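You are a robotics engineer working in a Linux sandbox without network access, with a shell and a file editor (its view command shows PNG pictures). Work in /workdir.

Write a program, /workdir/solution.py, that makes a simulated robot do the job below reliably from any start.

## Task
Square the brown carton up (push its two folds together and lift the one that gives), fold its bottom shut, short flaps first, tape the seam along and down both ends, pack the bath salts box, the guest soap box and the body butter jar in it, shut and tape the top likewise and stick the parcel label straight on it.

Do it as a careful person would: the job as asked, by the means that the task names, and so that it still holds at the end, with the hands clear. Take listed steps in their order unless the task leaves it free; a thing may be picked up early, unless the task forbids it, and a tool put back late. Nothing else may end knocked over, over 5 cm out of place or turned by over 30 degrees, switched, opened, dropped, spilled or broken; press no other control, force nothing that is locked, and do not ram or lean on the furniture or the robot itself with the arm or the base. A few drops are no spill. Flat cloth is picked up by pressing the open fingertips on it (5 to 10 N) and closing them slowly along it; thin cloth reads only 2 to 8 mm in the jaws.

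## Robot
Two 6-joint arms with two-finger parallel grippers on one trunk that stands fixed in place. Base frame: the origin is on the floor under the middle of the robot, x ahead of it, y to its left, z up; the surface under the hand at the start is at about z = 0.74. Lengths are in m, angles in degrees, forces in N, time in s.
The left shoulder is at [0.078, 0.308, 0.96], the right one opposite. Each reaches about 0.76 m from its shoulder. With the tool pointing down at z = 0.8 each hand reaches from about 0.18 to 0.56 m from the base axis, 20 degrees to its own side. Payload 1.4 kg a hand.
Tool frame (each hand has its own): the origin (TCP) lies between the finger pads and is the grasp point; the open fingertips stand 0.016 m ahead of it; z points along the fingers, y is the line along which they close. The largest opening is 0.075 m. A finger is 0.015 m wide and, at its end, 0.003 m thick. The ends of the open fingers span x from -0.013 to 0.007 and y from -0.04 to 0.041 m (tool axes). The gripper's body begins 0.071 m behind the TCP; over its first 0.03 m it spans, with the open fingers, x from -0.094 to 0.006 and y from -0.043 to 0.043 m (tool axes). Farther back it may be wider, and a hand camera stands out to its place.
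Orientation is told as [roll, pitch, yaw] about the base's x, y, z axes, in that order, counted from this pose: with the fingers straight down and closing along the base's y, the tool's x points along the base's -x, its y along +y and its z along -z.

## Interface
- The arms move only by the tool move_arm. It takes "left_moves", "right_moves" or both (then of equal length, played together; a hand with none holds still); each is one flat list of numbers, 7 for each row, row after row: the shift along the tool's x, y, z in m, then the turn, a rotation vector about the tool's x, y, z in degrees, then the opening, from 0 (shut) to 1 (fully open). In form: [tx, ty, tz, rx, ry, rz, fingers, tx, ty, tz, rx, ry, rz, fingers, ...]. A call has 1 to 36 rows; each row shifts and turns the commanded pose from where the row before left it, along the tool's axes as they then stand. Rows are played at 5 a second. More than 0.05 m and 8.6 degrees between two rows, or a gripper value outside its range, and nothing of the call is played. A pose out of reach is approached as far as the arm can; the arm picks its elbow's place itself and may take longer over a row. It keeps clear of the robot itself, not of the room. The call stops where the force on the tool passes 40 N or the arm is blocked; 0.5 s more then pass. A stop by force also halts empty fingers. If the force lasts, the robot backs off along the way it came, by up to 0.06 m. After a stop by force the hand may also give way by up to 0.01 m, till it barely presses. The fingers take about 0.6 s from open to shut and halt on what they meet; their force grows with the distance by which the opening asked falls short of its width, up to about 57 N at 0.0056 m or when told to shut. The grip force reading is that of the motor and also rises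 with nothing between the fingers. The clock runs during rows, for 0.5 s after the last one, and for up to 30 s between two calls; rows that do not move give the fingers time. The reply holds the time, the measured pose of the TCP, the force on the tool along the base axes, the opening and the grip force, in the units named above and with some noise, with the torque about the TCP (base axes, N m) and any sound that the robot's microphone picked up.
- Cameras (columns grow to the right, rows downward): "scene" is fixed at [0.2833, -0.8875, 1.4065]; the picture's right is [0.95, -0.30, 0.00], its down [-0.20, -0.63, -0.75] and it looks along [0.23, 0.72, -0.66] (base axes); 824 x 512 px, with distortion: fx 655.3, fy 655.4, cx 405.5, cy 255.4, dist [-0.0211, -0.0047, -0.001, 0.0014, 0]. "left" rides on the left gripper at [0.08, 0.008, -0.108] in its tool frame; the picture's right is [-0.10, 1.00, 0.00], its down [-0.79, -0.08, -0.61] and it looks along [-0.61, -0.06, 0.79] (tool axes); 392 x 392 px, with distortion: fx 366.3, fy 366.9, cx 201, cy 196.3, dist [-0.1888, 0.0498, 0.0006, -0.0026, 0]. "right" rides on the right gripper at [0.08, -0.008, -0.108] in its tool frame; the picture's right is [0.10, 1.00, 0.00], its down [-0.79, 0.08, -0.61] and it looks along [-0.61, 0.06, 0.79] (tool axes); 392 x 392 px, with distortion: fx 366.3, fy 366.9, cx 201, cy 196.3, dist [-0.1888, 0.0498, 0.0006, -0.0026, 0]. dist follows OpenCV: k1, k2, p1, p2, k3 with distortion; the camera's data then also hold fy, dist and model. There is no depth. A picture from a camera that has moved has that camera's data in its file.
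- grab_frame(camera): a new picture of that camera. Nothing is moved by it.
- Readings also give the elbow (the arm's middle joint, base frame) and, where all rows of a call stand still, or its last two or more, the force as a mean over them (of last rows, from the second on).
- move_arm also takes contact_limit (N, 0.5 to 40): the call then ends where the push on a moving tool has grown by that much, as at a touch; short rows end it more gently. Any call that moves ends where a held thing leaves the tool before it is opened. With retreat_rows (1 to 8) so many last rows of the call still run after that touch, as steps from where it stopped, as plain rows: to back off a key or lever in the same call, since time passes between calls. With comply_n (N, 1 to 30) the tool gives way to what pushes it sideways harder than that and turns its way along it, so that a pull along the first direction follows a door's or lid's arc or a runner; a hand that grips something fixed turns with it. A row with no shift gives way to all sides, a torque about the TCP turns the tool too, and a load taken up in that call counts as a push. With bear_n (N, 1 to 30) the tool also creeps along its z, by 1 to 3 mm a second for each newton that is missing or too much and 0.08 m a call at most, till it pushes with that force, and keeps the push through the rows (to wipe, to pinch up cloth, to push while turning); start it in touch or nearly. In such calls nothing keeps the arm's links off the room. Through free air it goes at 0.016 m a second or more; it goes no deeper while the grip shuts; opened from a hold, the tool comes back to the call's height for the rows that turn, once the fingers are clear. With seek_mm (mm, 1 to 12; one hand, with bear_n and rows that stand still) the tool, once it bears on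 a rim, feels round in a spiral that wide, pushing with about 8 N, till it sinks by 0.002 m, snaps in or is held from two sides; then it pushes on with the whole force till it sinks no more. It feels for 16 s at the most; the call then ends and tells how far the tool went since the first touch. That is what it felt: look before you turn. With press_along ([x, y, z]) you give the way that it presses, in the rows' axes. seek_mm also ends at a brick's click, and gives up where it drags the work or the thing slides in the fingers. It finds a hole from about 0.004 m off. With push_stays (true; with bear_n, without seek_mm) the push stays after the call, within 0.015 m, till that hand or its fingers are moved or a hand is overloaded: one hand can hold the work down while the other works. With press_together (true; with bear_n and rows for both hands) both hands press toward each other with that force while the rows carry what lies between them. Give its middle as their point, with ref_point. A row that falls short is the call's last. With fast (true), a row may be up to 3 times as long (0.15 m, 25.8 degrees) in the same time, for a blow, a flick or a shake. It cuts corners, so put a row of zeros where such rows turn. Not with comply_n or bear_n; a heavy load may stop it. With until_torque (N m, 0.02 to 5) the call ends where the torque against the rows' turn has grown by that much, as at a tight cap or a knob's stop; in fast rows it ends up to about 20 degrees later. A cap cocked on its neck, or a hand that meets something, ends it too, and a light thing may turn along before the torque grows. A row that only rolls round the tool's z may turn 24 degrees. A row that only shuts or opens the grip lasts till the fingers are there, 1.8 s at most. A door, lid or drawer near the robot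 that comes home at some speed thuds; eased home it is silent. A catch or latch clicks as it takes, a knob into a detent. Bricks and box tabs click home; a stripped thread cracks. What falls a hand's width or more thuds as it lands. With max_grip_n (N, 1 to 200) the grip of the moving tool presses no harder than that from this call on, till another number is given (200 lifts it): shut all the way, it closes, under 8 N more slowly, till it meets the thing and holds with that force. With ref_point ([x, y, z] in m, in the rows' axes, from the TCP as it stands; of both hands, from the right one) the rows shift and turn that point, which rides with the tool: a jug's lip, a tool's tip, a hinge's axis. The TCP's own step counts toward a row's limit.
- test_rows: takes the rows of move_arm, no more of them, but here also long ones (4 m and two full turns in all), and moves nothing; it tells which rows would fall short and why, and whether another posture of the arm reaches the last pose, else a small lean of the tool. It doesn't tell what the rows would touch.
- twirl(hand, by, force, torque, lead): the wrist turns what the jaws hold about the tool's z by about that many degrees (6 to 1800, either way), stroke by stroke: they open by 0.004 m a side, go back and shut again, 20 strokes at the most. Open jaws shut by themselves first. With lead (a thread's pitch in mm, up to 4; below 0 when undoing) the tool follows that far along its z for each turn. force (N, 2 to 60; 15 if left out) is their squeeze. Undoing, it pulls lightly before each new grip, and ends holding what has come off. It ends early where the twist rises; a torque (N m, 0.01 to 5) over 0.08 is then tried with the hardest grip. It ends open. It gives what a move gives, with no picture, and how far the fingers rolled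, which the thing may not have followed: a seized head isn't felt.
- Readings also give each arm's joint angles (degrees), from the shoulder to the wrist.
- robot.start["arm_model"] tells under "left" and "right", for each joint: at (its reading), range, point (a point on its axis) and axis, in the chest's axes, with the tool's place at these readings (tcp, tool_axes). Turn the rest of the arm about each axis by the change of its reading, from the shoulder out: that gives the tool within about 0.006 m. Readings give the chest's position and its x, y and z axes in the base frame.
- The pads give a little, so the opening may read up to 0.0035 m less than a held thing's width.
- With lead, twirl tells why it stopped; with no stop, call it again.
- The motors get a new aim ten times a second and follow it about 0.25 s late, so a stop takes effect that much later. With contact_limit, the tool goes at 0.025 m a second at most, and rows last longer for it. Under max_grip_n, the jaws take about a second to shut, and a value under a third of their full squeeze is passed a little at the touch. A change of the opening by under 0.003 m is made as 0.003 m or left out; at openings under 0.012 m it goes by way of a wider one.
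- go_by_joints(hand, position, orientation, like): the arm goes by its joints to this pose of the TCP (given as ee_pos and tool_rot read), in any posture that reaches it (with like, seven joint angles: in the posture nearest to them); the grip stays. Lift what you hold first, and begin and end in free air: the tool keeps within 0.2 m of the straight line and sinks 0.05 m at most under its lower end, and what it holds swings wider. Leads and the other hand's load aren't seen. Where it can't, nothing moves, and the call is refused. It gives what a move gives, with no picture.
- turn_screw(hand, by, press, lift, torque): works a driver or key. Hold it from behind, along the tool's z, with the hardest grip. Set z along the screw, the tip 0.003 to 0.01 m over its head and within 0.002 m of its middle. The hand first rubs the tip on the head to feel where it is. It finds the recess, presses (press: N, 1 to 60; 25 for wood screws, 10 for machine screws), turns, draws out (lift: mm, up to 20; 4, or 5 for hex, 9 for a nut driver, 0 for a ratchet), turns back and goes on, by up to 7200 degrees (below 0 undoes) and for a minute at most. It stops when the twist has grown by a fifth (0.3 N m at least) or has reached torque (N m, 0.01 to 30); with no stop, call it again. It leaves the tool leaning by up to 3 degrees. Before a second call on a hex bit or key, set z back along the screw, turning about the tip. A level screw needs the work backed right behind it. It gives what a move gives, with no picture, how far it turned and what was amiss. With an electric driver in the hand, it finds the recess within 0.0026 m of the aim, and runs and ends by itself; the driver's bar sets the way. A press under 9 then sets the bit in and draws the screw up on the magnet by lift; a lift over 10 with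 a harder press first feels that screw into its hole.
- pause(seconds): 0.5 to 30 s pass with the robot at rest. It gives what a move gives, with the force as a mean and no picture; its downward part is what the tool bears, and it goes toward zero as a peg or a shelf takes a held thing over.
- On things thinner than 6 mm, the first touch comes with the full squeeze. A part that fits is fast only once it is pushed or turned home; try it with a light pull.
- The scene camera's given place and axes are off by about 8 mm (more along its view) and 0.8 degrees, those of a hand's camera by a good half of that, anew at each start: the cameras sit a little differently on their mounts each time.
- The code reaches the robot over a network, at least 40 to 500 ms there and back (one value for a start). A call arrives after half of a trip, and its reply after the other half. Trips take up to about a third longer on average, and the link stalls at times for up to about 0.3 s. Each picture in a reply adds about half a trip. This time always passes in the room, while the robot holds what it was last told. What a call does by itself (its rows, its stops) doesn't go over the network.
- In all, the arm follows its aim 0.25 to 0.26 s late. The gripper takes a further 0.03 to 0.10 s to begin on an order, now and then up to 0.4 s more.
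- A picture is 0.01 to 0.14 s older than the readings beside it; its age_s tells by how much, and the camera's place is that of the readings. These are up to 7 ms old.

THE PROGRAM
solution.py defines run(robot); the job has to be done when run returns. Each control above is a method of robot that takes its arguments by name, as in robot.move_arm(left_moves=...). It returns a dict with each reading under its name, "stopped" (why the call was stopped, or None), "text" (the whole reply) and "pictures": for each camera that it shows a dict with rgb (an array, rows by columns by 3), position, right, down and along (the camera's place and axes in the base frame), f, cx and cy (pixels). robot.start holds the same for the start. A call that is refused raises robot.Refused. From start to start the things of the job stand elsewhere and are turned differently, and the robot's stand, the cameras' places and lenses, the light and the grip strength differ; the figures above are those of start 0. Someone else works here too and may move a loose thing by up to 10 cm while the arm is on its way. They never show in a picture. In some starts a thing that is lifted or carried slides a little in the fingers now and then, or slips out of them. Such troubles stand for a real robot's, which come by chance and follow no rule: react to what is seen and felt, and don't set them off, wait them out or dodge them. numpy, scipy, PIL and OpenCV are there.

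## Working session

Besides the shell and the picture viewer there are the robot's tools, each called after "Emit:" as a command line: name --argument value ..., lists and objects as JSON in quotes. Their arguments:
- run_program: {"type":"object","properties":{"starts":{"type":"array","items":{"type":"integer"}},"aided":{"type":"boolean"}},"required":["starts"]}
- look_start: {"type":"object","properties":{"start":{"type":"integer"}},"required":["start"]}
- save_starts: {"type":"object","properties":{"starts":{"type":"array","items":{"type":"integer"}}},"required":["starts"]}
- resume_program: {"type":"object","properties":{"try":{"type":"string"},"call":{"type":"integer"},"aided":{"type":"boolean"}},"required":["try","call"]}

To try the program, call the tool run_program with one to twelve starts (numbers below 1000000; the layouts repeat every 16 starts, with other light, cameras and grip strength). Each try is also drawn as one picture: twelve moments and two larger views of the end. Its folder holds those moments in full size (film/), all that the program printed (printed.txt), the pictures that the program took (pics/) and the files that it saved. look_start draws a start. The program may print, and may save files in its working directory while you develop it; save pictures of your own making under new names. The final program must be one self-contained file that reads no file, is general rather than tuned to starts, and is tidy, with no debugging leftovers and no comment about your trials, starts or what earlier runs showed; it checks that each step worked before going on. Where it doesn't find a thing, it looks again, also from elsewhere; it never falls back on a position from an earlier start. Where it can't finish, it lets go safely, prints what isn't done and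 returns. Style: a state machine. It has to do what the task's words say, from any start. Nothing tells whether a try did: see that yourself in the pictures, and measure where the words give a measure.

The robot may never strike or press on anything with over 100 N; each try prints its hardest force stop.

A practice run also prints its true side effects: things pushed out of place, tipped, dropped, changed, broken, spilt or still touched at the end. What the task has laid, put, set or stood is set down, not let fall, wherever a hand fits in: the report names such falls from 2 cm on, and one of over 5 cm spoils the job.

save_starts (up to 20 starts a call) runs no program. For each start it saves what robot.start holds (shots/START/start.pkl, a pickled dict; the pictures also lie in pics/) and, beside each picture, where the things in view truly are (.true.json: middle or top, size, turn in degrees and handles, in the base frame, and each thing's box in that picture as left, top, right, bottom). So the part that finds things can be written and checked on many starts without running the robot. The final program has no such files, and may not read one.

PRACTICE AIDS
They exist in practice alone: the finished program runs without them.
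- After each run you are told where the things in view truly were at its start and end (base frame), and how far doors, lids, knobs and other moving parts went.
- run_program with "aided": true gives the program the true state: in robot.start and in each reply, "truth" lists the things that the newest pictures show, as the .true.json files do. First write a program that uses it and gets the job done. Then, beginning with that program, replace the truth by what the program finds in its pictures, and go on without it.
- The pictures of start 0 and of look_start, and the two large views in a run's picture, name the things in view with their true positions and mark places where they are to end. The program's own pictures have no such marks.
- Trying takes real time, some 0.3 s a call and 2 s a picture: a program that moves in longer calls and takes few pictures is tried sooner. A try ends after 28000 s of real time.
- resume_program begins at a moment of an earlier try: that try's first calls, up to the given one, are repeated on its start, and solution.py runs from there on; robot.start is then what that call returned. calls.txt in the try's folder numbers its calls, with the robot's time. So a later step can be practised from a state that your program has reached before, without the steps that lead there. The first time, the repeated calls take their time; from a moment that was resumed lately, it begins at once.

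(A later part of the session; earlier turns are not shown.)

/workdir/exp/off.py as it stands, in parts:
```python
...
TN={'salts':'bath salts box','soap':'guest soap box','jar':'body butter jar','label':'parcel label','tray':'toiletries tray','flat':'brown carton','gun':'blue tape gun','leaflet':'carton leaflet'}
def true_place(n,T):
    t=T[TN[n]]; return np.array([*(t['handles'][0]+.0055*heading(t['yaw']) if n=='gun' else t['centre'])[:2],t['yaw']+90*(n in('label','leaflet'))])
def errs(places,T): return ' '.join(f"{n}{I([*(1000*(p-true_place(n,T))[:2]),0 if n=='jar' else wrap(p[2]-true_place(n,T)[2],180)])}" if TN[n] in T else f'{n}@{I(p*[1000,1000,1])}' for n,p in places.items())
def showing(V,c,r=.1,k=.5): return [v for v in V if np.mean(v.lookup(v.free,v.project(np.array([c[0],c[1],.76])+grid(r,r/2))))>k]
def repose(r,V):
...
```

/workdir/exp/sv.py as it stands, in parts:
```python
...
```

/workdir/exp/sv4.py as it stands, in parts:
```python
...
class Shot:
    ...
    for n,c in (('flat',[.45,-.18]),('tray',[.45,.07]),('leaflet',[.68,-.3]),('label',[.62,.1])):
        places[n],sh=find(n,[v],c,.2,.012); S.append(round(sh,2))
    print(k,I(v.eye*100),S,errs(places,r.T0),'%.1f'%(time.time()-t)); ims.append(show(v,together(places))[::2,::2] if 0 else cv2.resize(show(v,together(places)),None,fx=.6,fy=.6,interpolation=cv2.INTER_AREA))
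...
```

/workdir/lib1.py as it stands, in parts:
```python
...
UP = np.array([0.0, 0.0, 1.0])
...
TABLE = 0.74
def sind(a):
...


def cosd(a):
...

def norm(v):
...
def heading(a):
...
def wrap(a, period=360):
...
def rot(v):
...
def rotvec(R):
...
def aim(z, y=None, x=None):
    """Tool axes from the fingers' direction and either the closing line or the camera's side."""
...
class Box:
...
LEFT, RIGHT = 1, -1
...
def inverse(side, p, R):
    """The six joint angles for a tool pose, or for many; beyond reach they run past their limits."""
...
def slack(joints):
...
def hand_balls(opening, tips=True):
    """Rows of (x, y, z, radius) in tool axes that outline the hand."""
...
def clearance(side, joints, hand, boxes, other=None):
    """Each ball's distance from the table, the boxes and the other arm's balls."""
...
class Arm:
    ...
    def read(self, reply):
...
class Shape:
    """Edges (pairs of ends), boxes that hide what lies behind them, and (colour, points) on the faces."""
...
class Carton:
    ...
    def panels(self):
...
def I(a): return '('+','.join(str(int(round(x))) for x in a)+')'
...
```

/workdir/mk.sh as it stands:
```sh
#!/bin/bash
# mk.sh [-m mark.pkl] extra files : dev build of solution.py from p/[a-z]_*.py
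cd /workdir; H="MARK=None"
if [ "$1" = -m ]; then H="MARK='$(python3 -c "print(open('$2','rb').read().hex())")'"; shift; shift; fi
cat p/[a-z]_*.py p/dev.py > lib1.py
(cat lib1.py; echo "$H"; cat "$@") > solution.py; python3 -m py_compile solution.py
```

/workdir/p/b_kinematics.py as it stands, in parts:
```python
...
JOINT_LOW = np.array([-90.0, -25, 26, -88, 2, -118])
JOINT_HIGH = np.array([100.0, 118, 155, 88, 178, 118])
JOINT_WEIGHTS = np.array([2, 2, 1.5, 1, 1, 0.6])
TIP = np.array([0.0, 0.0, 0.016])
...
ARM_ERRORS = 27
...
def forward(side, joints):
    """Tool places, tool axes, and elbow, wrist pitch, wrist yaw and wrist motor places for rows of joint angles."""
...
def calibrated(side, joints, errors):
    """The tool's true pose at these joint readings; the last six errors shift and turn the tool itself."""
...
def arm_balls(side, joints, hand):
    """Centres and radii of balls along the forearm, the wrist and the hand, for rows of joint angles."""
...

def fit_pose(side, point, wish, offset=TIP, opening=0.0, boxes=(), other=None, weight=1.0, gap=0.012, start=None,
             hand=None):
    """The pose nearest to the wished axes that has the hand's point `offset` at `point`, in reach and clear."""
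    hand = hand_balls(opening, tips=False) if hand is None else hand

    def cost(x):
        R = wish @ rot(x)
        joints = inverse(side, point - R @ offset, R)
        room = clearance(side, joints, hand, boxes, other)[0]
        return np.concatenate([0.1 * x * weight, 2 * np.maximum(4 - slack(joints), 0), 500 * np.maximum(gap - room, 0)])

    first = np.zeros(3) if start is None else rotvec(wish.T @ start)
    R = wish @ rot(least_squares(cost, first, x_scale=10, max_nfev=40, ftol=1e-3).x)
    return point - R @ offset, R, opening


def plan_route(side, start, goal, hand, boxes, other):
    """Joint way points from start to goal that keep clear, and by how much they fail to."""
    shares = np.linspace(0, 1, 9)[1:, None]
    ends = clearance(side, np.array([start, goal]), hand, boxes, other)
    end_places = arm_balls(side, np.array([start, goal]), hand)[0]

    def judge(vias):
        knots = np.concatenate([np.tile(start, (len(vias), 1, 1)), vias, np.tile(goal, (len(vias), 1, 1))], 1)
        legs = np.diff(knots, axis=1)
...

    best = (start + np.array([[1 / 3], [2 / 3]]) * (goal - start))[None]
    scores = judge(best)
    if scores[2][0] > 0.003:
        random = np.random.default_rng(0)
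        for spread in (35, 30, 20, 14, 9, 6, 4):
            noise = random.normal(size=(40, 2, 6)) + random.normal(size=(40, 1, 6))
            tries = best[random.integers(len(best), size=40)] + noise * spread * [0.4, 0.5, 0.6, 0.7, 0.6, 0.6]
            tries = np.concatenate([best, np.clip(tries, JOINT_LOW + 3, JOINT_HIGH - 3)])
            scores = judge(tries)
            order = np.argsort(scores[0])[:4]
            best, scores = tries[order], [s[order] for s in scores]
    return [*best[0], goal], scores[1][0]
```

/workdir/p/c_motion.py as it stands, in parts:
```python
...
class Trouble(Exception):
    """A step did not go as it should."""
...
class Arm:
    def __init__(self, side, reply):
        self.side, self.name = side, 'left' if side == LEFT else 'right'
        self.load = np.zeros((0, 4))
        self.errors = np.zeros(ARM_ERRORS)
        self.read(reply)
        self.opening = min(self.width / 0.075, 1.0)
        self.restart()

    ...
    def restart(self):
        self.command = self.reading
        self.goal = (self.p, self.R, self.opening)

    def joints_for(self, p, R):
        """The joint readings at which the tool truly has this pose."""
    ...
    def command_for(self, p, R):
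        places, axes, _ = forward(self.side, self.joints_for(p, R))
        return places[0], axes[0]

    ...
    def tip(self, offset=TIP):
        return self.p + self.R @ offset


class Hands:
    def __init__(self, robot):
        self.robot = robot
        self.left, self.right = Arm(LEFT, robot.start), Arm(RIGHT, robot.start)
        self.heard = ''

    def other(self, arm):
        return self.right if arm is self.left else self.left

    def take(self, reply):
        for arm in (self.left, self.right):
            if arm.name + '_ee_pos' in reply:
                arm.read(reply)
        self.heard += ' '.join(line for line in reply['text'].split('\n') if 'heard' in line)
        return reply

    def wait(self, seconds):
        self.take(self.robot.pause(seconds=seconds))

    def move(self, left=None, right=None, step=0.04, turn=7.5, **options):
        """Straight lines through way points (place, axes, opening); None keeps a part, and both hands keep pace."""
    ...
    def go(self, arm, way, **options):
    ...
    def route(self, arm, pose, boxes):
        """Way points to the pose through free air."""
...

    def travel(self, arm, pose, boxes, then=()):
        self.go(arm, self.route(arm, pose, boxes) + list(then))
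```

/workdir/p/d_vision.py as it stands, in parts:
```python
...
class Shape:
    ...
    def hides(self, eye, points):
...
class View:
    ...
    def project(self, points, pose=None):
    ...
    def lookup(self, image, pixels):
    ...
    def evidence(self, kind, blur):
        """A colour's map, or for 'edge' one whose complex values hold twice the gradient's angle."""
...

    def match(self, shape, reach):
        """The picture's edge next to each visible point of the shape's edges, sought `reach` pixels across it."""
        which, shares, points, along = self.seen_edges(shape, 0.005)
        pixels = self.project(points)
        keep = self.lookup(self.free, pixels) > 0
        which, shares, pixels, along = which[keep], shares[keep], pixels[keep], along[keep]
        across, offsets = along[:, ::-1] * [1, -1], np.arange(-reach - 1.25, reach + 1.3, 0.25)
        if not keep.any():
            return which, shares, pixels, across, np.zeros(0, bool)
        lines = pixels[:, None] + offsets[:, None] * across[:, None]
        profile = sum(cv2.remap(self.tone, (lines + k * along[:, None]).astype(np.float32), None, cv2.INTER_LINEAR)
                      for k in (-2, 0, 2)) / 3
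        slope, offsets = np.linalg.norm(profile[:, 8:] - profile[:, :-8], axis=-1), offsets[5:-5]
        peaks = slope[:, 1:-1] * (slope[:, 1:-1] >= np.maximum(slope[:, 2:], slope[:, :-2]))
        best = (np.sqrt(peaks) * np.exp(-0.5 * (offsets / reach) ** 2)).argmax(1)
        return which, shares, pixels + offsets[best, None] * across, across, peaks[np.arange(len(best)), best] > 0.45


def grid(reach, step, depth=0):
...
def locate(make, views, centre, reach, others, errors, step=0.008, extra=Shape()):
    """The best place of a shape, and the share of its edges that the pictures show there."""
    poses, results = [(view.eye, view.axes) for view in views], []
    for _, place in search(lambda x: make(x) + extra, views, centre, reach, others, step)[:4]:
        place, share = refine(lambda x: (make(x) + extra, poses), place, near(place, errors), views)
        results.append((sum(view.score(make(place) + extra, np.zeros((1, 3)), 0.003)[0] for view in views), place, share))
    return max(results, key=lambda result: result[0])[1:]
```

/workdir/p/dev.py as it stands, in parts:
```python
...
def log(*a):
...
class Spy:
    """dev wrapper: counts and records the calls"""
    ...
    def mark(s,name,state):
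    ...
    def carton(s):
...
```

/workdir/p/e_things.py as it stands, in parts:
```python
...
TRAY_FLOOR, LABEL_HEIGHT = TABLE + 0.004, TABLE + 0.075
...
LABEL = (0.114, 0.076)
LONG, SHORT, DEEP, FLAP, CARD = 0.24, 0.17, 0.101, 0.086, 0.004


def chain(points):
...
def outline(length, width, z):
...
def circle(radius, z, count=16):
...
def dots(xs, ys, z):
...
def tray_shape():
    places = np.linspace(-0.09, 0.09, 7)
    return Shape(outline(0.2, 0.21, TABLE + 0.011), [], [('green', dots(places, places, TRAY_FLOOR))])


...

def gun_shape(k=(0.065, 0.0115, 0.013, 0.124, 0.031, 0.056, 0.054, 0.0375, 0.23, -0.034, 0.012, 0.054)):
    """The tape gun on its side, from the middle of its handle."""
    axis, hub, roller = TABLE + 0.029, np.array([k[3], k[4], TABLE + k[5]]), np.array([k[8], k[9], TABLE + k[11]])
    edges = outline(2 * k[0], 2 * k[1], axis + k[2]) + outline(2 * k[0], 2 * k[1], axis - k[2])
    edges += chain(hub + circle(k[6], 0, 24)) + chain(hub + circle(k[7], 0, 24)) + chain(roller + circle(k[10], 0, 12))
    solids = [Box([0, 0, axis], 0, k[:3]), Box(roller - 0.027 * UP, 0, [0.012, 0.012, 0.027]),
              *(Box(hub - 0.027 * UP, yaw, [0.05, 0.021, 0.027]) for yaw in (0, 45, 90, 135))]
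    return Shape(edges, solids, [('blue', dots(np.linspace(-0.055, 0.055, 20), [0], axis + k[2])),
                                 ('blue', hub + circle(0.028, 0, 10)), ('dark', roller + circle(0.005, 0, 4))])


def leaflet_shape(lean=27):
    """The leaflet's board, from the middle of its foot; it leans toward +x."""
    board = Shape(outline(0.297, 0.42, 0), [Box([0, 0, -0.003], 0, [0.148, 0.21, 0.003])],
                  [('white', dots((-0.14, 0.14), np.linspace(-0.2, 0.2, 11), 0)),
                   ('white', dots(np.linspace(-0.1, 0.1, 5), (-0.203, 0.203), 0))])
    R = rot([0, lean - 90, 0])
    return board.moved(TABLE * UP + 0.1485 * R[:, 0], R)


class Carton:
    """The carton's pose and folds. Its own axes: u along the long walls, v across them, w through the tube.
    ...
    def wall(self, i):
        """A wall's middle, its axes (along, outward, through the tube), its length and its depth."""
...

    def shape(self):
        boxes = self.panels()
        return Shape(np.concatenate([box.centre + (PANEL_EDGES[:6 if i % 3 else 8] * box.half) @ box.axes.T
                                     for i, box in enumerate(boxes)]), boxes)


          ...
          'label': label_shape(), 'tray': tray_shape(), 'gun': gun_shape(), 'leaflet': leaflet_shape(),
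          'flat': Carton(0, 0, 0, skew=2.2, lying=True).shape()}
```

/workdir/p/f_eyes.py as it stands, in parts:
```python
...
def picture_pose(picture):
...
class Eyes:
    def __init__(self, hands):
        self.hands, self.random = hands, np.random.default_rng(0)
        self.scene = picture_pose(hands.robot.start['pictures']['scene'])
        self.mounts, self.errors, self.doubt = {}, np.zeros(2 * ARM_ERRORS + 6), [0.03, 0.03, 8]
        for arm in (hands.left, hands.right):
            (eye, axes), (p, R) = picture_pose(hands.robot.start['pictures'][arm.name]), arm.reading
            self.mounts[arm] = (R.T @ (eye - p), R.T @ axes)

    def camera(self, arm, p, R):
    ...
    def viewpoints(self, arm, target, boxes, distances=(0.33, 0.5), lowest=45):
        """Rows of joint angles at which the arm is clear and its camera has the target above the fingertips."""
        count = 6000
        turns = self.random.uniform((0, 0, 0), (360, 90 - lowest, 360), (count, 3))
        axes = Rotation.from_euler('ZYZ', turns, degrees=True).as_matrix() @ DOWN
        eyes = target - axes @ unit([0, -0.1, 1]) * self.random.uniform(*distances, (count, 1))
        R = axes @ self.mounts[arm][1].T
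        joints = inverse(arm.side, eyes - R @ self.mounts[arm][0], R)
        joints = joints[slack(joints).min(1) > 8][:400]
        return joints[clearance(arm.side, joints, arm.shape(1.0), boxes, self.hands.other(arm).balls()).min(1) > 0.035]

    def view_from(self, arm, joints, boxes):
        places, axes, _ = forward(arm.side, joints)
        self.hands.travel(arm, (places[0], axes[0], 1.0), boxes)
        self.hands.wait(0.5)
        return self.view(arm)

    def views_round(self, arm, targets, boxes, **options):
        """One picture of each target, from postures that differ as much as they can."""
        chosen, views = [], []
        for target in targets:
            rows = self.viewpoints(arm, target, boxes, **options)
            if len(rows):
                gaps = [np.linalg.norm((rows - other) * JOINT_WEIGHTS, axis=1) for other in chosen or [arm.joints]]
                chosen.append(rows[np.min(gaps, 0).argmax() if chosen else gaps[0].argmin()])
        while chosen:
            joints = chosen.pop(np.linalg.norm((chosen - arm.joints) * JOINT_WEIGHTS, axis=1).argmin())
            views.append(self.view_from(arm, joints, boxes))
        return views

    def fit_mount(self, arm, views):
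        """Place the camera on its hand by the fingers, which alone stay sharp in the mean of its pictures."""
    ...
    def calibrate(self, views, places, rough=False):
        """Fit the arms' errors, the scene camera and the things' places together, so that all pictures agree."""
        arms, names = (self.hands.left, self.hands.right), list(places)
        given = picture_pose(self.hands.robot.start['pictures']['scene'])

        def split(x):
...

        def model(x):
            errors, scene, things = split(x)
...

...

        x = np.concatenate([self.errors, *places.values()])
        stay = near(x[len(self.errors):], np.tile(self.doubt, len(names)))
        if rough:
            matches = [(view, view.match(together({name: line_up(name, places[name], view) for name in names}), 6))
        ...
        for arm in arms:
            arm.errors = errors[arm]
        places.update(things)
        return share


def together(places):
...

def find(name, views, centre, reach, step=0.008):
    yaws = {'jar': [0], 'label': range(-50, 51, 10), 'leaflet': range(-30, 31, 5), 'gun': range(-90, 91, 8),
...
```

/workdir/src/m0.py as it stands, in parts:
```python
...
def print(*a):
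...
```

View /workdir/v/a.png

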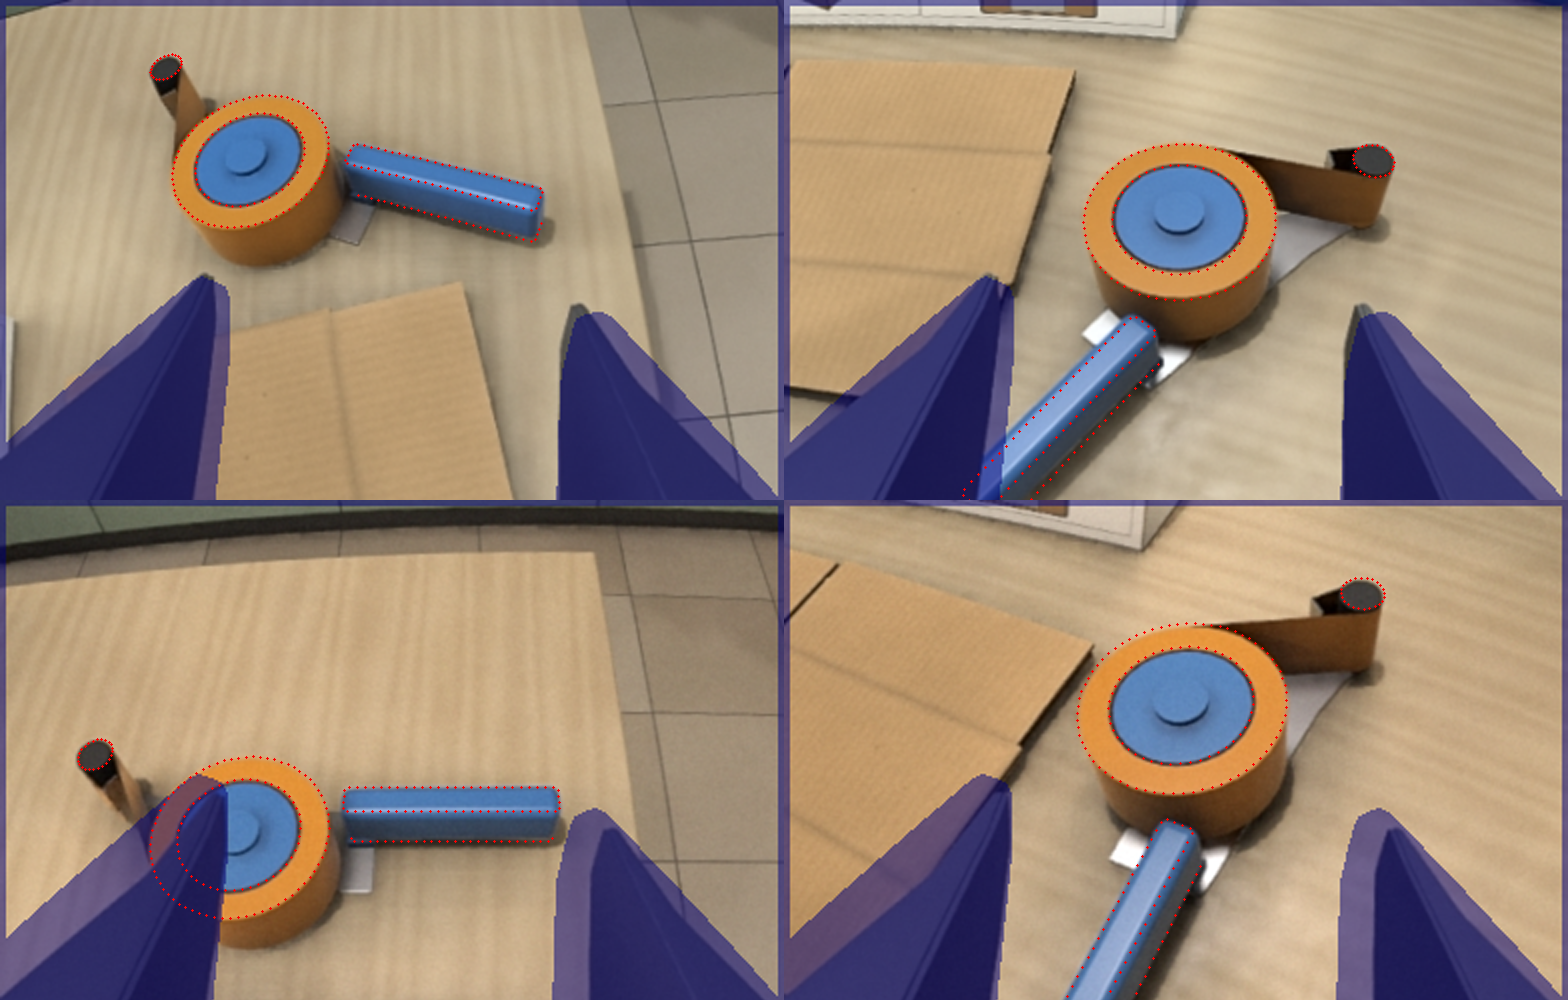

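```bash
cd /workdir; python3 - <<'E'
s=open('p/e_things.py').read()
a=s.index('def gun_shape'); b=s.index('def leaflet_shape')
s=s[:a]+'''def gun_shape():
    """The tape gun on its side, from the middle of its handle."""
    hub, roller = np.array([0.1244, 0.027, TABLE + 0.0557]), np.array([0.2303, -0.034, TABLE + 0.055])
    edges = outline(0.129, 0.017, TABLE + 0.047) + outline(0.129, 0.017, TABLE + 0.011)
    edges += chain(hub + circle(0.0542, 0, 24)) + chain(hub + circle(0.0378, 0, 24)) + chain(roller + circle(0.0125, 0, 12))
    solids = [Box([0, 0, TABLE + 0.029], 0, [0.0645, 0.0085, 0.018]), Box(roller - 0.027 * UP, 0, [0.012, 0.012, 0.027]),
              *(Box(hub - 0.027 * UP, yaw, [0.05, 0.021, 0.027]) for yaw in (0, 45, 90, 135))]
    return Shape(edges, solids, [('blue', dots(np.linspace(-0.055, 0.055, 20), [0], TABLE + 0.047)),
                                 ('blue', hub + circle(0.028, 0, 10)), ('dark', roller + circle(0.005, 0, 4))])


'''+s[b:]
open('p/e_things.py','w').write(s)
E
./mk.sh exp/sv.py; cat > exp/lay.py <<'E'
from sv4 import *
for k in range(16):
    r=Shot(k); T=r.T0; c=true_place('flat',T); K=Carton(*c,skew=80,lying=True); u=K.u; w=-K.axes[:,2] if K.axes[0,2]<0 else K.axes[:,2]
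    H=K.wall(2)[0]-w*.0505; out=[]
    for fw in (0,.05):
      for du in (0,-.06):
        P=H-.062*w+du*u+fw*w; p0=0
        while p0<80 and (slack(j:=inverse(RIGHT,P-.03*w,aim(w*cosd(p0)-UP*sind(p0),x=u))).min()<4 or clearance(RIGHT,j,hand_balls(.5),[]).min()<.01): p0+=1
        out.append(p0)
    print(k,I(c*[1000,1000,1]),'tray',I(true_place('tray',T)*[1000,1000,1]) if TN['tray'] in T else '-','label',I(true_place('label',T)*[1000,1000,1]),'p0',out,K.axes[:,2].round(1))
E
python3 exp/lay.py
```

```text
0 (499,-241,-100) tray - label (674,67,-6) p0 [41, 27, 34, 19] [-1.   0.2  0. ]
1 (507,-204,-85) tray (490,50,-90) label (683,56,2) p0 [47, 40, 37, 30] [-1.  -0.1  0. ]
2 (509,-158,-108) tray (490,100,-90) label (655,108,-7) p0 [6, 3, 3, 0] [-1.   0.3  0. ]
3 (460,-155,-90) tray (453,119,-156) label (634,70,0) p0 [42, 25, 35, 19] [-1. -0.  0.]
4 (441,-114,-81) tray (440,150,-90) label (612,140,-9) p0 [45, 31, 38, 25] [-1.  -0.2  0. ]
5 (511,-173,-94) tray (490,100,-90) label (684,70,0) p0 [34, 16, 25, 5] [-1.   0.1  0. ]
6 (374,-185,-92) tray (390,94,-87) label (562,106,-1) p0 [74, 40, 59, 32] [-1.  0.  0.]
7 (410,-155,-90) tray (412,91,-5) label (584,70,0) p0 [50, 23, 42, 25] [-1. -0.  0.]
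8 (489,-187,-89) tray - label (664,54,0) p0 [45, 33, 37, 25] [-1. -0.  0.]
9 (407,-266,-83) tray (440,0,-90) label (618,6,-19) p0 [80, 79, 69, 65] [-1.  -0.1  0. ]
10 (408,-124,-81) tray (440,150,-90) label (630,137,0) p0 [58, 34, 44, 31] [-1.  -0.2  0. ]
11 (496,-181,-87) tray (491,119,-165) label (678,88,12) p0 [44, 34, 36, 25] [-1.  -0.1  0. ]
12 (433,-267,-82) tray (440,0,-90) label (601,-24,-2) p0 [76, 73, 61, 58] [-1.  -0.1  0. ]
13 (538,-282,-82) tray (509,-9,-87) label (676,-39,3) p0 [45, 45, 34, 35] [-1.  -0.1  0. ]
14 (510,-205,-90) tray (490,50,-90) label (684,20,0) p0 [43, 33, 34, 23] [-1. -0.  0.]
15 (510,-205,-90) tray (490,50,-90) label (684,20,0) p0 [43, 33, 34, 23] [-1. -0.  0.]
```

```bash
cd /workdir; cat > exp/lay.py <<'E'
from sv4 import *
for k in range(16):
    r=Shot(k); T=r.T0; c=true_place('flat',T); K=Carton(*c,skew=80,lying=True); u=K.u; w=K.axes[:,2]
    ty=true_place('label',T); tx=ty[0]-.18; tyy={0:.06,8:.1}.get(k) or true_place('tray',T)[1]
    S=Carton(tx-.03,tyy-.28,-90,80)
    res=[]
    for phi in (45,55,65,75):
      for pitch in (0,10,20):
        du=-.12+.03+.02*math.tan(math.radians(phi)); P=K.wall(2)[0]+w*(.0505+.066)+du*u
        R=aim((u*sind(phi)-w*cosd(phi))*cosd(pitch)-UP*sind(pitch),x=-w)
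        p0,R0=(P-K.middle)@K.axes,K.axes.T@R; J=[]
        J.append(inverse(LEFT,P+.04*w,R))
        for f in np.linspace(0,1,7):
            A=K.axes@rot(f*rotvec(K.axes.T@S.axes)); m=K.middle+f*(S.middle-K.middle); m[2]=.74+.089*cosd(90*f)+.137*sind(90*f)
            J.append(inverse(LEFT,m+A@p0,A@R0))
        J.append(inverse(LEFT,m+A@p0+.04*UP,A@R0))
        J=np.array(J); s=slack(J); cl=clearance(LEFT,J,hand_balls(.5),[]).min()
        res.append((min(s.min(),cl*500),phi,pitch,np.unravel_index(s.argmin(),s.shape),cl))
    print(k,[(round(a),b,c_,tuple(map(int,d)),round(e*1000)) for a,b,c_,d,e in (max((x for x in res if x[2]==p),key=lambda x:x[0]) for p in (0,10,20))])
E
python3 exp/lay.py
```

```text
0 [(-74, 75, 0, (8, 2), 33), (-124, 75, 10, (8, 2), 54), (-194, 75, 20, (8, 2), 21)]
1 [(-95, 75, 0, (8, 2), 10), (-145, 75, 10, (8, 2), 37), (-216, 75, 20, (8, 2), -93)]
2 [(-17, 75, 0, (8, 2), 55), (-65, 75, 10, (8, 2), 75), (-137, 75, 20, (8, 2), 89)]
3 [(-8, 75, 0, (0, 3), -16), (-24, 75, 10, (8, 2), 10), (-94, 75, 20, (8, 2), 10)]
4 [(-11, 75, 0, (0, 3), -22), (-7, 75, 10, (8, 2), -15), (-47, 75, 20, (8, 2), -3)]
5 [(-54, 75, 0, (8, 2), 25), (-107, 75, 10, (8, 2), 48), (-187, 75, 20, (8, 2), 57)]
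6 [(-14, 55, 0, (0, 3), -28), (-11, 75, 10, (0, 3), -21), (-6, 75, 20, (8, 2), -13)]
7 [(-13, 55, 0, (8, 2), -27), (-10, 75, 10, (8, 2), -20), (-35, 75, 20, (8, 2), -11)]
8 [(-28, 75, 0, (8, 2), 1), (-78, 75, 10, (8, 2), 31), (-152, 75, 20, (8, 2), 38)]
9 [(-65, 75, 0, (8, 2), -27), (-106, 75, 10, (8, 2), -20), (-159, 75, 20, (8, 2), -13)]
10 [(-13, 65, 0, (0, 3), -27), (-10, 75, 10, (8, 2), -20), (-76, 75, 20, (8, 2), -13)]
11 [(-32, 75, 0, (8, 2), 3), (-86, 75, 10, (8, 2), 33), (-168, 75, 20, (8, 2), 44)]
12 [(-46, 75, 0, (8, 2), -22), (-85, 75, 10, (8, 2), -15), (-136, 75, 20, (8, 2), -11)]
13 [(-146, 75, 0, (8, 2), 36), (-193, 75, 10, (8, 2), -7), (-256, 75, 20, (8, 2), -125)]
14 [(-97, 75, 0, (8, 2), 20), (-147, 75, 10, (8, 2), 44), (-218, 75, 20, (8, 2), -100)]
15 [(-97, 75, 0, (8, 2), 20), (-147, 75, 10, (8, 2), 44), (-218, 75, 20, (8, 2), -100)]
```

```bash
cd /workdir; grep -h "p0" runs/034*/log.txt runs/034*/printed.txt | head -3; cat > exp/lay.py <<'E'
from sv4 import *
for k in range(16):
    r=Shot(k); T=r.T0; c=true_place('flat',T); out=[]
    for fw in (0,.05):
      K=Carton(c[0]+fw,*c[1:],skew=80,lying=True); u=K.u; w=K.axes[:,2]; B=K.panels(); B.pop(7); res=[]
      for phi in range(-45,46,15):
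       for du in (-.085,-.06,-.03,0,.03,.06,.085):
        for s in (1,-1):
          P=K.wall(2)[0]+w*(.0505+.066)+du*u; pit=np.arange(0,70,3.); Rs=np.array([aim((u*sind(phi)-w*cosd(phi))*cosd(p)-UP*sind(p),x=s*(u*cosd(phi)+w*sind(phi))) for p in pit]); ok=np.ones(len(pit),bool)
          for back in (0,.04):
            J=inverse(RIGHT,P+back*w,Rs); ok&=(slack(J).min(1)>4)&(clearance(RIGHT,J,hand_balls(.5),B).min(1)>.01)
          if ok.any(): res.append((int(pit[ok.argmax()]),phi,du,s))
      out.append(sorted(res,key=lambda x:x[0]+abs(x[2])*30+abs(x[1])*.05)[:2])
    print(k,*out)
E
python3 exp/lay.py
```

```text
p0 14
0 [(6, 30, 0, 1), (6, 45, 0.03, 1)] [(3, 30, 0, 1), (3, 30, 0.03, 1)]
1 [(6, 30, -0.085, 1), (6, 45, -0.085, 1)] [(3, 45, 0.03, 1), (3, 30, -0.085, 1)]
2 [(3, 0, -0.085, 1), (6, 15, 0, 1)] [(0, 0, -0.06, 1), (0, 0, -0.085, 1)]
3 [(6, 45, 0.085, 1), (9, 45, 0.03, 1)] [(3, 30, 0, 1), (6, 45, 0.03, 1)]
4 [(12, 45, 0.06, 1), (12, 45, 0.085, 1)] [(6, 45, 0.03, 1), (6, 45, 0.06, 1)]
5 [(6, 30, 0, 1), (6, 30, 0.03, 1)] [(3, 30, 0, 1), (3, 15, -0.03, 1)]
6 [(42, 15, 0, 1), (42, 0, -0.03, 1)] [(15, 45, 0.085, 1), (18, 45, 0.03, 1)]
7 [(24, 45, 0.03, 1), (24, 45, 0.06, 1)] [(6, 45, 0.085, 1), (9, 45, 0.03, 1)]
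8 [(6, 45, 0.03, 1), (6, 45, 0.06, 1)] [(3, 30, 0, 1), (3, 45, 0.03, 1)]
9 [(21, -45, -0.03, -1), (27, -30, 0.03, -1)] [(9, -45, -0.03, -1), (12, 45, -0.085, 1)]
10 [(21, 45, 0.085, 1), (24, 30, 0.03, 1)] [(9, 45, 0.03, 1), (9, 45, 0.06, 1)]
11 [(6, 45, 0.03, 1), (9, 30, -0.085, 1)] [(3, 45, 0.03, 1), (3, 45, 0.06, 1)]
12 [(9, -45, -0.03, -1), (27, -30, 0.03, -1)] [(6, -45, -0.03, -1), (9, 45, -0.085, 1)]
13 [(3, -45, -0.06, -1), (3, 45, -0.085, 1)] [(3, -45, 0, 1), (3, -30, -0.03, -1)]
14 [(6, 45, 0.03, 1), (6, 30, -0.085, 1)] [(3, 30, 0, 1), (3, 45, 0.03, 1)]
15 [(6, 45, 0.03, 1), (6, 30, -0.085, 1)] [(3, 30, 0, 1), (3, 45, 0.03, 1)]
```

```bash
cd /workdir; python3 - <<'E'
import re
def sub(f,a,b,n=1):
    s=open(f).read(); assert a in s,(f,a); open(f,'w').write(s.replace(a,b,n))
s=open('p/b_kinematics.py').read()
a=s.index('def fit_pose'); b=s.index('def plan_route')
s=s[:a]+'''def shadow(side, joints, eye, points):
    """For rows of joint angles: the share of the points that the arm hides from the eye."""
    centres, _ = arm_balls(side, joints, np.array([(-0.044, 0, -0.14, 0), (-0.044, 0, -0.07, 0), (0, 0, -0.03, 0)]))
    rays = (points - eye) / np.linalg.norm(points - eye, axis=1, keepdims=True)
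    along = np.clip((centres - eye) @ rays.T, 0, np.linalg.norm(points - eye, axis=1))
    return (((centres - eye) ** 2).sum(-1)[..., None] - along ** 2 < 0.06 ** 2).any(1).mean(1)


'''+s[b:]
s=s.replace("tries = np.concatenate([best, np.clip(tries, JOINT_LOW + 3, JOINT_HIGH - 3)])","tries = np.concatenate([best, np.clip(tries, JOINT_LOW + 6, JOINT_HIGH - 6)])")
open('p/b_kinematics.py','w').write(s)
sub('p/c_motion.py','''        self.errors = np.zeros(ARM_ERRORS)
''','''        self.errors, self.trim = np.zeros(ARM_ERRORS), np.zeros(6)
''')
sub('p/c_motion.py','''        self.command = self.reading
        self.goal = (self.p, self.R, self.opening)
''','''        self.command, self.trim = self.reading, np.zeros(6)
        self.goal = (self.p, self.R, self.opening)

    def correct(self, errors):
        self.errors = errors
        self.p, self.R = calibrated(self.side, self.joints, errors)
        self.goal = (*calibrated(self.side, inverse(self.side, *self.command) - self.trim, errors), self.opening)
''')
sub('p/c_motion.py','forward(self.side, self.joints_for(p, R))','forward(self.side, self.joints_for(p, R) + self.trim)')
sub('p/c_motion.py','''        return self.p + self.R @ offset
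''','''        return self.p + self.R @ offset

    def lacks(self, p, R, hand, boxes, other=None, gap=0.012):
        """By how much each joint and each part of the arm comes too near to its limit; 2 counts as a degree or 4 mm."""
        joints = inverse(self.side, p, R)
        room = clearance(self.side, joints, hand, boxes, other)
        return np.concatenate([2 * np.maximum(4 - slack(joints - 2 * self.errors[:6]), 0).ravel(),
                               500 * np.maximum(gap - room, 0).ravel()])

    def fit(self, points, wishes, offset=TIP, opening=0.0, boxes=(), weight=1.0, other=None, gap=0.012):
        """Poses, in reach and clear, that have the hand's point `offset` at the points and are nearest to the wished axes."""
        hand, poses, turn = np.vstack([hand_balls(opening, tips=False), self.load]), [], np.zeros(3)
        for point, wish in zip(points, np.broadcast_to(wishes, (len(points), 3, 3))):
            def cost(x):
                R = wish @ rot(x)
                return np.concatenate([0.1 * x * weight, self.lacks(point - R @ offset, R, hand, boxes, other, gap)])

            turn = least_squares(cost, turn, x_scale=10, max_nfev=40, ftol=1e-3).x
            poses.append((point - wish @ rot(turn) @ offset, wish @ rot(turn), opening))
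        return poses
''')
sub('p/c_motion.py','''    def travel(self, arm, pose, boxes, then=()):
        self.go(arm, self.route(arm, pose, boxes) + list(then))
''','''    def travel(self, arm, way, boxes):
        """Through free air to the first pose of the way, and straight on to the others."""
        arm.trim = np.zeros(6)
        self.go(arm, self.route(arm, way[0], boxes) + way[1:])

    def settle(self, *arms):
        """Make up for what the soft joints stay behind their command."""
        for arm in arms:
            arm.trim = arm.trim + np.clip(arm.joints_for(*arm.goal[:2]) - arm.joints, -4, 4)
        self.move(**{arm.name: [arm.goal] * 2 for arm in arms})
''')
sub('p/e_things.py',"return Shape(outline(0.2, 0.21, TABLE + 0.011), [], [('green', dots(places, places, TRAY_FLOOR))])",
"""return Shape(outline(0.2, 0.21, TABLE + 0.011), [Box([0, 0, TABLE], 0, [0.1, 0.105, 0.004])],
                 [('green', dots(places, places, TRAY_FLOOR))])""")
sub('p/e_things.py',"[Box([0, 0, -0.003], 0, [0.148, 0.21, 0.003])]","[Box([0, 0, -0.06], 0, [0.148, 0.21, 0.06])]")
sub('p/d_vision.py','''    def match(self, shape, reach):''','''    def colours(self, shape):
        """For each of the shape's spots that shows: whether it has its colour."""
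        found = [self.lookup(self.evidence(colour, 1), self.project(spots[~shape.hides(self.eye, spots)]))
                 for colour, spots in shape.spots]
        return [value > 0 for values in found for value in values if value]

    def match(self, shape, reach):''')
sub('p/d_vision.py','''    """The best place of a shape, and the share of its edges that the pictures show there."""''','''    """The best place of a shape, and the share of its edges and of its colours that the pictures show there."""''')
sub('p/d_vision.py','''    return max(results, key=lambda result: result[0])[1:]''','''    _, place, share = max(results, key=lambda result: result[0])
    colours = [right for view in views for right in view.colours(make(place))]
    return place, share, np.mean(colours) if colours else float(not make(place).spots)''')
s=open('p/f_eyes.py').read()
a=s.index('    def view_from'); b=s.index('    def views_round')
s=s[:a]+'''    def go_to(self, arm, joints, boxes):
        places, axes, _ = forward(arm.side, joints)
        self.hands.travel(arm, [(places[0], axes[0], 1.0)], boxes)

    def look(self, target, boxes, arms, spread=(0.1, 0.12, 0.05), **options):
        """Pictures from the scene camera and from these hands, which go where they hide little of the target."""
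        points, eyes = target + grid(1, 1, depth=True) * spread, [self.scene[0]]
        for arm in arms:
            rows = self.viewpoints(arm, target, boxes, **options)
            if not len(rows):
                continue
            cost = np.linalg.norm((rows - arm.joints) * JOINT_WEIGHTS, axis=1) + 4 * np.maximum(rows[:, 0] - 25, 0)
            cost += 400 * sum(shadow(arm.side, rows, eye, points) for eye in eyes)
            other = self.hands.other(arm)
            if len(eyes) > 1 or len(arms) == 1:
                cost += [400 * shadow(other.side, other.joints, self.camera(arm, p, R)[0], points)[0]
                         for p, R in zip(*forward(arm.side, rows)[:2])]
            self.go_to(arm, rows[cost.argmin()], boxes)
            eyes.append(self.camera(arm, arm.p, arm.R)[0])
        self.hands.wait(0.5)
        return [self.view(arm) for arm in (None, *arms)]

'''+s[b:]
s=s.replace('''            views.append(self.view_from(arm, joints, boxes))''','''            self.go_to(arm, joints, boxes)
            self.hands.wait(0.5)
            views.append(self.view(arm))''')
s=s.replace("            arm.errors = errors[arm]\n","            arm.correct(errors[arm])\n")
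s=s.replace("joints[slack(joints).min(1) > 8][:400]","joints[slack(joints).min(1) > 9][:400]")
s=s.replace('''def find(name''','''def showing(views, place, least=0.5):
    """The views that show the table round this place, the clearest first."""
    points = np.array([*place[:2], TABLE + 0.02]) + grid(0.1, 0.05)
    shares = {view: view.lookup(view.free, view.project(points)).mean() for view in views}
    return sorted((view for view in views if shares[view] > least), key=lambda view: -shares[view])


def find(name''')
open('p/f_eyes.py','w').write(s)
E
cat > p/g_survey.py <<'E'
# ---------------------------------------------------------------- the table and what stands on it

ITEMS = ('salts', 'soap', 'jar')
UNSEEN = [Box([0.55, 0, 0.76], 0, [0.35, 0.9, 0.08]), Box([0.85, -0.3, 0.85], 0, [0.24, 0.6, 0.17])]


def on_table(place, height=0.0):
    return np.array([place[0], place[1], TABLE + height])


def plain(share, colours):
    """Whether a fit is good enough to be trusted."""
    return share > 0.62 and colours > 0.4


class Bench:
    """Where things stand: (x, y, yaw) by name, and the carton."""

    def __init__(self, hands, eyes):
        self.hands, self.eyes = hands, eyes
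        self.places, self.homes, self.carton = {}, {}, None

    def boxes(self, *without):
        """What the arms have to keep clear of."""
        boxes = [Box(self.eyes.scene[0], 0, [0.06] * 3)]
        if not self.homes:
            return boxes + UNSEEN
        boxes += together({name: place for name, place in self.places.items() if name not in without}).solids
        boxes.append(Box(on_table(self.homes['leaflet']) + [0.3, -0.5, 0], 0, [0.27, 0.3, 0.13]))
        return boxes + ([] if 'carton' in without else [self.carton.bulk()])

    def seek(self, name, arm, centre, reach, views, step=0.012):
        """Find a thing in one of the pictures, or else in new ones from elsewhere."""
        for fresh in range(4):
            for view in views:
                place, *quality = find(name, [view], centre, reach, step)
                if plain(*quality):
                    return place
            target = on_table(centre) + fresh * 0.04 * heading(120 * fresh)
            views = self.eyes.views_round(arm, [target] * (1 + bool(fresh)), self.boxes(), distances=(0.42, 0.55), lowest=55)
        raise Trouble('the ' + name + ' was not found')

    def survey(self):
        """Find all things, and calibrate the arms and the cameras on them."""
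        eyes, left, right, places = self.eyes, self.hands.left, self.hands.right, {}
        views = eyes.look(np.array([0.45, -0.12, TABLE]), self.boxes(), (right, left), spread=(0.12, 0.25, 0))
        places['flat'] = self.seek('flat', right, np.array([0.45, -0.15]), 0.3, views[:1])
        across = heading(places['flat'][2])
        middle = on_table(places['flat']) + 0.085 * across
        places['tray'] = self.seek('tray', left, middle - 0.35 * across, 0.2, views[:1])
        targets = [on_table(places['tray'], 0.03) + [0.05, 0, 0], middle]
        views += eyes.views_round(right, [targets[0]] * 4 + [targets[1]] * 6, self.boxes())
        places['gun'] = self.seek('gun', right, middle + 0.31 * across - [0.05, 0, 0], 0.22, [])
        hub = on_table(places['gun'], 0.03) + 0.09 * heading(places['gun'][2])
        views += eyes.views_round(right, [hub] * 3, self.boxes(), distances=(0.3, 0.42), lowest=55)
        views += eyes.views_round(left, [targets[0]] * 6 + [targets[1]] * 4, self.boxes())
        for arm in (left, right):
            eyes.fit_mount(arm, [view for view in views if view.arm is arm])
        eyes.calibrate(views, places, rough=True)
        aside = {'tray': places.pop('tray')}
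        for name, centre, reach in (*((item, aside['tray'], 0.14) for item in ITEMS),
                                    ('label', aside['tray'] + [0.17, 0, 0], 0.18)):
            places[name], *quality = find(name, showing(views, centre)[:6], centre, reach)
            if not plain(*quality):
                places[name] = self.seek(name, left, centre, reach + 0.08, [], 0.008)
        if eyes.calibrate(views, places) < 0.6:
            raise Trouble('the pictures do not agree with each other')
        aside['tray'] = find('tray', showing(views, aside['tray'])[:6], aside['tray'], 0.02)[0]
        behind = middle + [0.27, 0, 0]
        aside['leaflet'] = find('leaflet', views[:1] + showing(views[1:], behind, 0.3)[:5], behind, 0.2, 0.012)[0]
        self.carton = Carton(*places.pop('flat'), skew=FLAT_SKEW, lying=True)
        self.places = {**places, **aside}
        self.homes = dict(self.places)


E
python3 - <<'E'
def sub(f,a,b,n=1):
    s=open(f).read(); assert a in s,(f,a); open(f,'w').write(s.replace(a,b,n))
sub('/workdir/p/e_things.py','''    def shape(self):
        boxes = self.panels()''','''    def bulk(self):
        """One box round it all."""
        corners = (self.shape().edges.reshape(-1, 3) - self.middle) @ self.axes
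        low, high = corners.min(0), corners.max(0)
        return Box(self.middle + self.axes @ (low + high) / 2, self.axes, (high - low) / 2)

    def shape(self):
        boxes = self.panels()''')
sub('/workdir/p/e_things.py',"0.086, 0.004\n","0.086, 0.004\nFLAT_SKEW = 2.2\n")
sub('/workdir/p/e_things.py',"skew=2.2,","skew=FLAT_SKEW,")
E
cat > p/z_job.py <<'E'
# ---------------------------------------------------------------- the job

class Job:
    def __init__(self, robot):
        self.hands = Hands(robot)
        self.eyes = Eyes(self.hands)
        self.bench = Bench(self.hands, self.eyes)


E
cat >> p/dev.py <<'E'
TN={'salts':'bath salts box','soap':'guest soap box','jar':'body butter jar','label':'parcel label','tray':'toiletries tray','flat':'brown carton','gun':'blue tape gun','leaflet':'carton leaflet'}
def true_place(n,T):
    t=T[TN[n]]; return np.array([*(t['handles'][0]+.0055*heading(t['yaw']) if n=='gun' else t['centre'])[:2],t['yaw']+90*(n in('label','leaflet'))])
def errs(places,T): return ' '.join(f"{n}{I([*(1000*(p-true_place(n,T))[:2]),0 if n=='jar' else wrap(p[2]-true_place(n,T)[2],180)])}" if TN[n] in T and n!='leaflet' else f'{n}@{I(p*[1000,1000,1])}' for n,p in places.items())
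def freeze(job):
    h,e,b=job.hands,job.eyes,job.bench; keep=lambda o:{k:v for k,v in vars(o).items() if isinstance(v,(int,float,str,bool,dict,list,tuple,set,np.ndarray,type(None)))}
    return dict(arms={a.name:vars(a) for a in (h.left,h.right)},mounts={a.name:m for a,m in e.mounts.items()},scene=e.scene,errors=e.errors,given=e.given,
                bench=keep(b),carton=b.carton and vars(b.carton),job=keep(job),drift=getattr(h.robot,'drift',None) if isinstance(getattr(h.robot,'drift',None),np.ndarray) else None)
def thaw(job,s):
    h,e,b=job.hands,job.eyes,job.bench
    for a in (h.left,h.right): vars(a).update(s['arms'][a.name]); e.mounts[a]=s['mounts'][a.name]
    e.scene,e.errors,e.given=s['scene'],s['errors'],s['given']; vars(b).update(s['bench']); vars(job).update(s['job']); h.robot.drift=s['drift']
    b.carton=Carton(0,0,0); vars(b.carton).update(s['carton'])
E
python3 - <<'E'
def sub(f,a,b,n=1):
    s=open(f).read(); assert a in s,(f,a); open(f,'w').write(s.replace(a,b,n))
sub('/workdir/p/f_eyes.py',"self.scene = picture_pose(hands.robot.start['pictures']['scene'])","self.scene = self.given = picture_pose(hands.robot.start['pictures']['scene'])")
sub('/workdir/p/f_eyes.py',"arms, names = (self.hands.left, self.hands.right), list(places)\n        given = picture_pose(self.hands.robot.start['pictures']['scene'])\n","arms, names, given = (self.hands.left, self.hands.right), list(places), self.given\n")
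sub('/workdir/p/f_eyes.py',"        self.mounts, self.errors, self.doubt = {}, np.zeros(2 * ARM_ERRORS + 6), [0.03, 0.03, 8]","        self.mounts, self.errors = {}, np.zeros(2 * ARM_ERRORS + 6)")
sub('/workdir/p/f_eyes.py',"np.tile(self.doubt, len(names)))\n","np.tile([0.03, 0.03, 8], len(names)))\n        for view, pose in zip(views, model(x)[1]):\n            view.eye, view.axes = pose\n")
s=open('/workdir/exp/off.py').read()
s='\n'.join(l for l in s.split('\n') if not l.startswith(('TN=','def true_place',"    t=T[TN[n]]",'def errs','def showing')))
open('/workdir/exp/off.py','w').write(s)
E
cat > exp/sv.py <<'E'
def run(robot):
    spy=Spy(robot); job=Job(spy); spy.hands=job.hands; b=job.bench
    global find; find0=find
    def find(name,*a):
        r=find0(name,*a); log('find',name,len(a[0]),I(r[0]*[1000,1000,1]),'%.2f %.2f'%r[1:]); return r
    b.survey(); c=b.carton; P=dict(b.places,flat=np.array([*c.place[:2],c.yaw]))
    spy.drift=np.array([*(P['flat']-true_place('flat',spy.truth))[:2],0]); log('RES',errs(P,spy.truth)); spy.mark('survey',freeze(job))
E
./mk.sh exp/sv.py; cat dry1.py; sed -i 's/places\[n\],sh=find(n,\[v\],c,.2,.012); S.append(round(sh,2))/places[n],sh,co=find(n,[v],c,.2,.012); S.append(f"{sh:.2f}\/{co:.2f}")/' exp/sv4.py; python3 exp/sv4.py | cut -c1-170
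```

```text
#!/usr/bin/env python3
"""dry run of solution.py against a perfect robot with frozen truth"""
import runpy,pickle,os,sys,numpy as np,json
os.makedirs('/tmp/dry',exist_ok=True); os.chdir('/tmp/dry'); open('log.txt','w'); open('obs.pkl','w')
G=runpy.run_path('/workdir/solution.py'); S=int(sys.argv[1]) if len(sys.argv)>1 else 5
class Rb:
    class Refused(Exception): pass
    def __init__(s):
        s.start=pickle.load(open(f'/workdir/shots/{S}/start.pkl','rb')); s.t=0
        s.P={h:[np.array(s.start[h+'_ee_pos']),G['axes_from_reading'](s.start[h+'_tool_rot'])] for h in('left','right')}
        s.start['truth']=[t for c in ('left','right','scene') for t in json.load(open(f'/workdir/shots/{S}/pics/000_{c}.true.json'))['things']]
    def r(s):
        r=dict(s.start,text='',time=round(s.t,1),stopped=None)
        for h,(p,R) in s.P.items(): r[h+'_ee_pos']=p; r[h+'_tool_rot']=G['Rotation'].from_matrix(R@G['DOWN']).as_euler('xyz',degrees=True)
        return r
    def move_arm(s,left_moves=None,right_moves=None,**k):
        for h,m,sd in(('left',left_moves,1),('right',right_moves,-1)):
            if m:
                worst=99
                for row in np.reshape(m,(-1,7)):
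                    p,R=s.P[h]; s.P[h]=[p+R@row[:3],R@G['rot'](row[3:6])]; worst=min(worst,G['slack'](G['inverse'](sd,*s.P[h])).min())
                if worst<0.5: G['log']('  !! slack',h,round(worst))
        s.t+=len(left_moves or right_moves)/35+0.8
        return s.r()
    def grab_frame(s,camera): return s.r()
    def pause(s,seconds): s.t+=seconds; return s.r()
R=Rb()
try: G['run'](R)
finally:
    L=open('log.txt').read().split('\n')
    for i,l in enumerate(L):
        if '!!' in l or 'trouble' in l: print(l,'| before',next((x[:5] for x in L[i:] if x.startswith(('#','MARK'))),''))
    print('sim time',round(R.t))
0 (28,-89,141) ['0.73/1.00', '0.83/0.57', '0.73/0.03', '1.00/1.00'] flat(-8,12,0) tray@(485,70,2) leaflet@(727,-256,6) label(-4,27,1) 1.5
1 (47,-78,157) ['0.58/1.00', '0.85/0.59', '0.59/0.50', '0.76/1.00'] flat(5,2,-1) tray(10,16,0) leaflet@(859,-251,10) label(19,25,0) 1.3
2 (33,80,192) ['0.89/1.00', '0.93/0.66', '0.80/0.75', '1.00/0.64'] flat(-3,9,1) tray(-5,8,0) leaflet@(725,-182,-14) label(-2,8,0) 1.0
3 (6,44,166) ['0.89/1.00', '0.96/0.47', '0.94/0.03', '1.00/0.64'] flat(-8,-3,0) tray(-10,-6,0) leaflet@(674,-252,0) label(-10,-9,0) 1.1
4 (7,42,167) ['0.93/1.00', '0.95/0.62', '0.88/0.78', '1.00/0.93'] flat(1,-7,1) tray(0,-8,0) leaflet@(714,-206,6) label(2,-9,0) 1.1
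5 (14,-89,182) ['0.93/1.00', '0.97/0.87', '0.67/0.19', '1.00/1.00'] flat(-10,-2,0) tray(-8,-6,90) leaflet@(778,-220,0) label(-11,-3,0) 1.0
6 (3,-89,177) ['0.89/1.00', '0.93/0.71', '0.62/0.50', '0.67/0.29'] flat(-4,-3,0) tray(-13,-4,-89) leaflet@(684,-216,-5) label(248,-149,-28) 1.1
7 (26,-76,145) ['0.86/1.00', '0.97/0.63', '0.63/0.68', '1.00/1.00'] flat(-10,-10,0) tray(-11,-18,0) leaflet@(636,-242,0) label(-8,-7,0) 1.1
8 (22,-70,153) ['0.87/1.00', '0.91/0.62', '0.76/0.70', '1.00/1.00'] flat(-8,4,0) tray@(498,105,1) leaflet@(764,-266,-5) label(-6,7,0) 1.0
9 (-12,-65,145) ['0.84/1.00', '0.81/0.69', '0.89/0.47', '0.76/0.50'] flat(12,16,1) tray(0,15,5) leaflet@(744,-328,-13) label(-201,-61,62) 1.0
10 (15,-55,161) ['0.73/1.00', '0.89/0.67', '0.75/0.80', '1.00/1.00'] flat(-2,0,0) tray(4,5,-90) leaflet@(674,-176,6) label(3,9,0) 1.0
11 (15,53,162) ['0.93/1.00', '1.00/0.40', '0.91/0.00', '1.00/0.64'] flat(32,12,2) tray(22,18,-1) leaflet@(749,-215,-10) label(26,18,1) 1.0
12 (-29,54,184) ['0.85/1.00', '0.97/0.67', '0.91/0.78', '1.00/1.00'] flat(-5,27,1) tray(-12,25,0) leaflet@(676,-323,5) label(-12,23,1) 1.0
13 (22,-89,141) ['0.83/1.00', '0.88/0.53', '0.61/0.52', '1.00/0.79'] flat(-9,9,0) tray(-13,14,-87) leaflet@(769,-484,6) label(-3,18,0) 1.0
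14 (2,48,157) ['0.84/1.00', '0.76/0.22', '0.83/0.94', '1.00/0.64'] flat(11,22,0) tray(8,21,0) leaflet@(738,-274,2) label(8,15,-1) 1.1
15 (22,-83,137) ['0.80/1.00', '0.91/0.57', '0.75/0.94', '1.00/0.68'] flat(0,-8,-1) tray(-3,-8,-88) leaflet@(729,-287,-3) label(0,-7,0) 1.1
```

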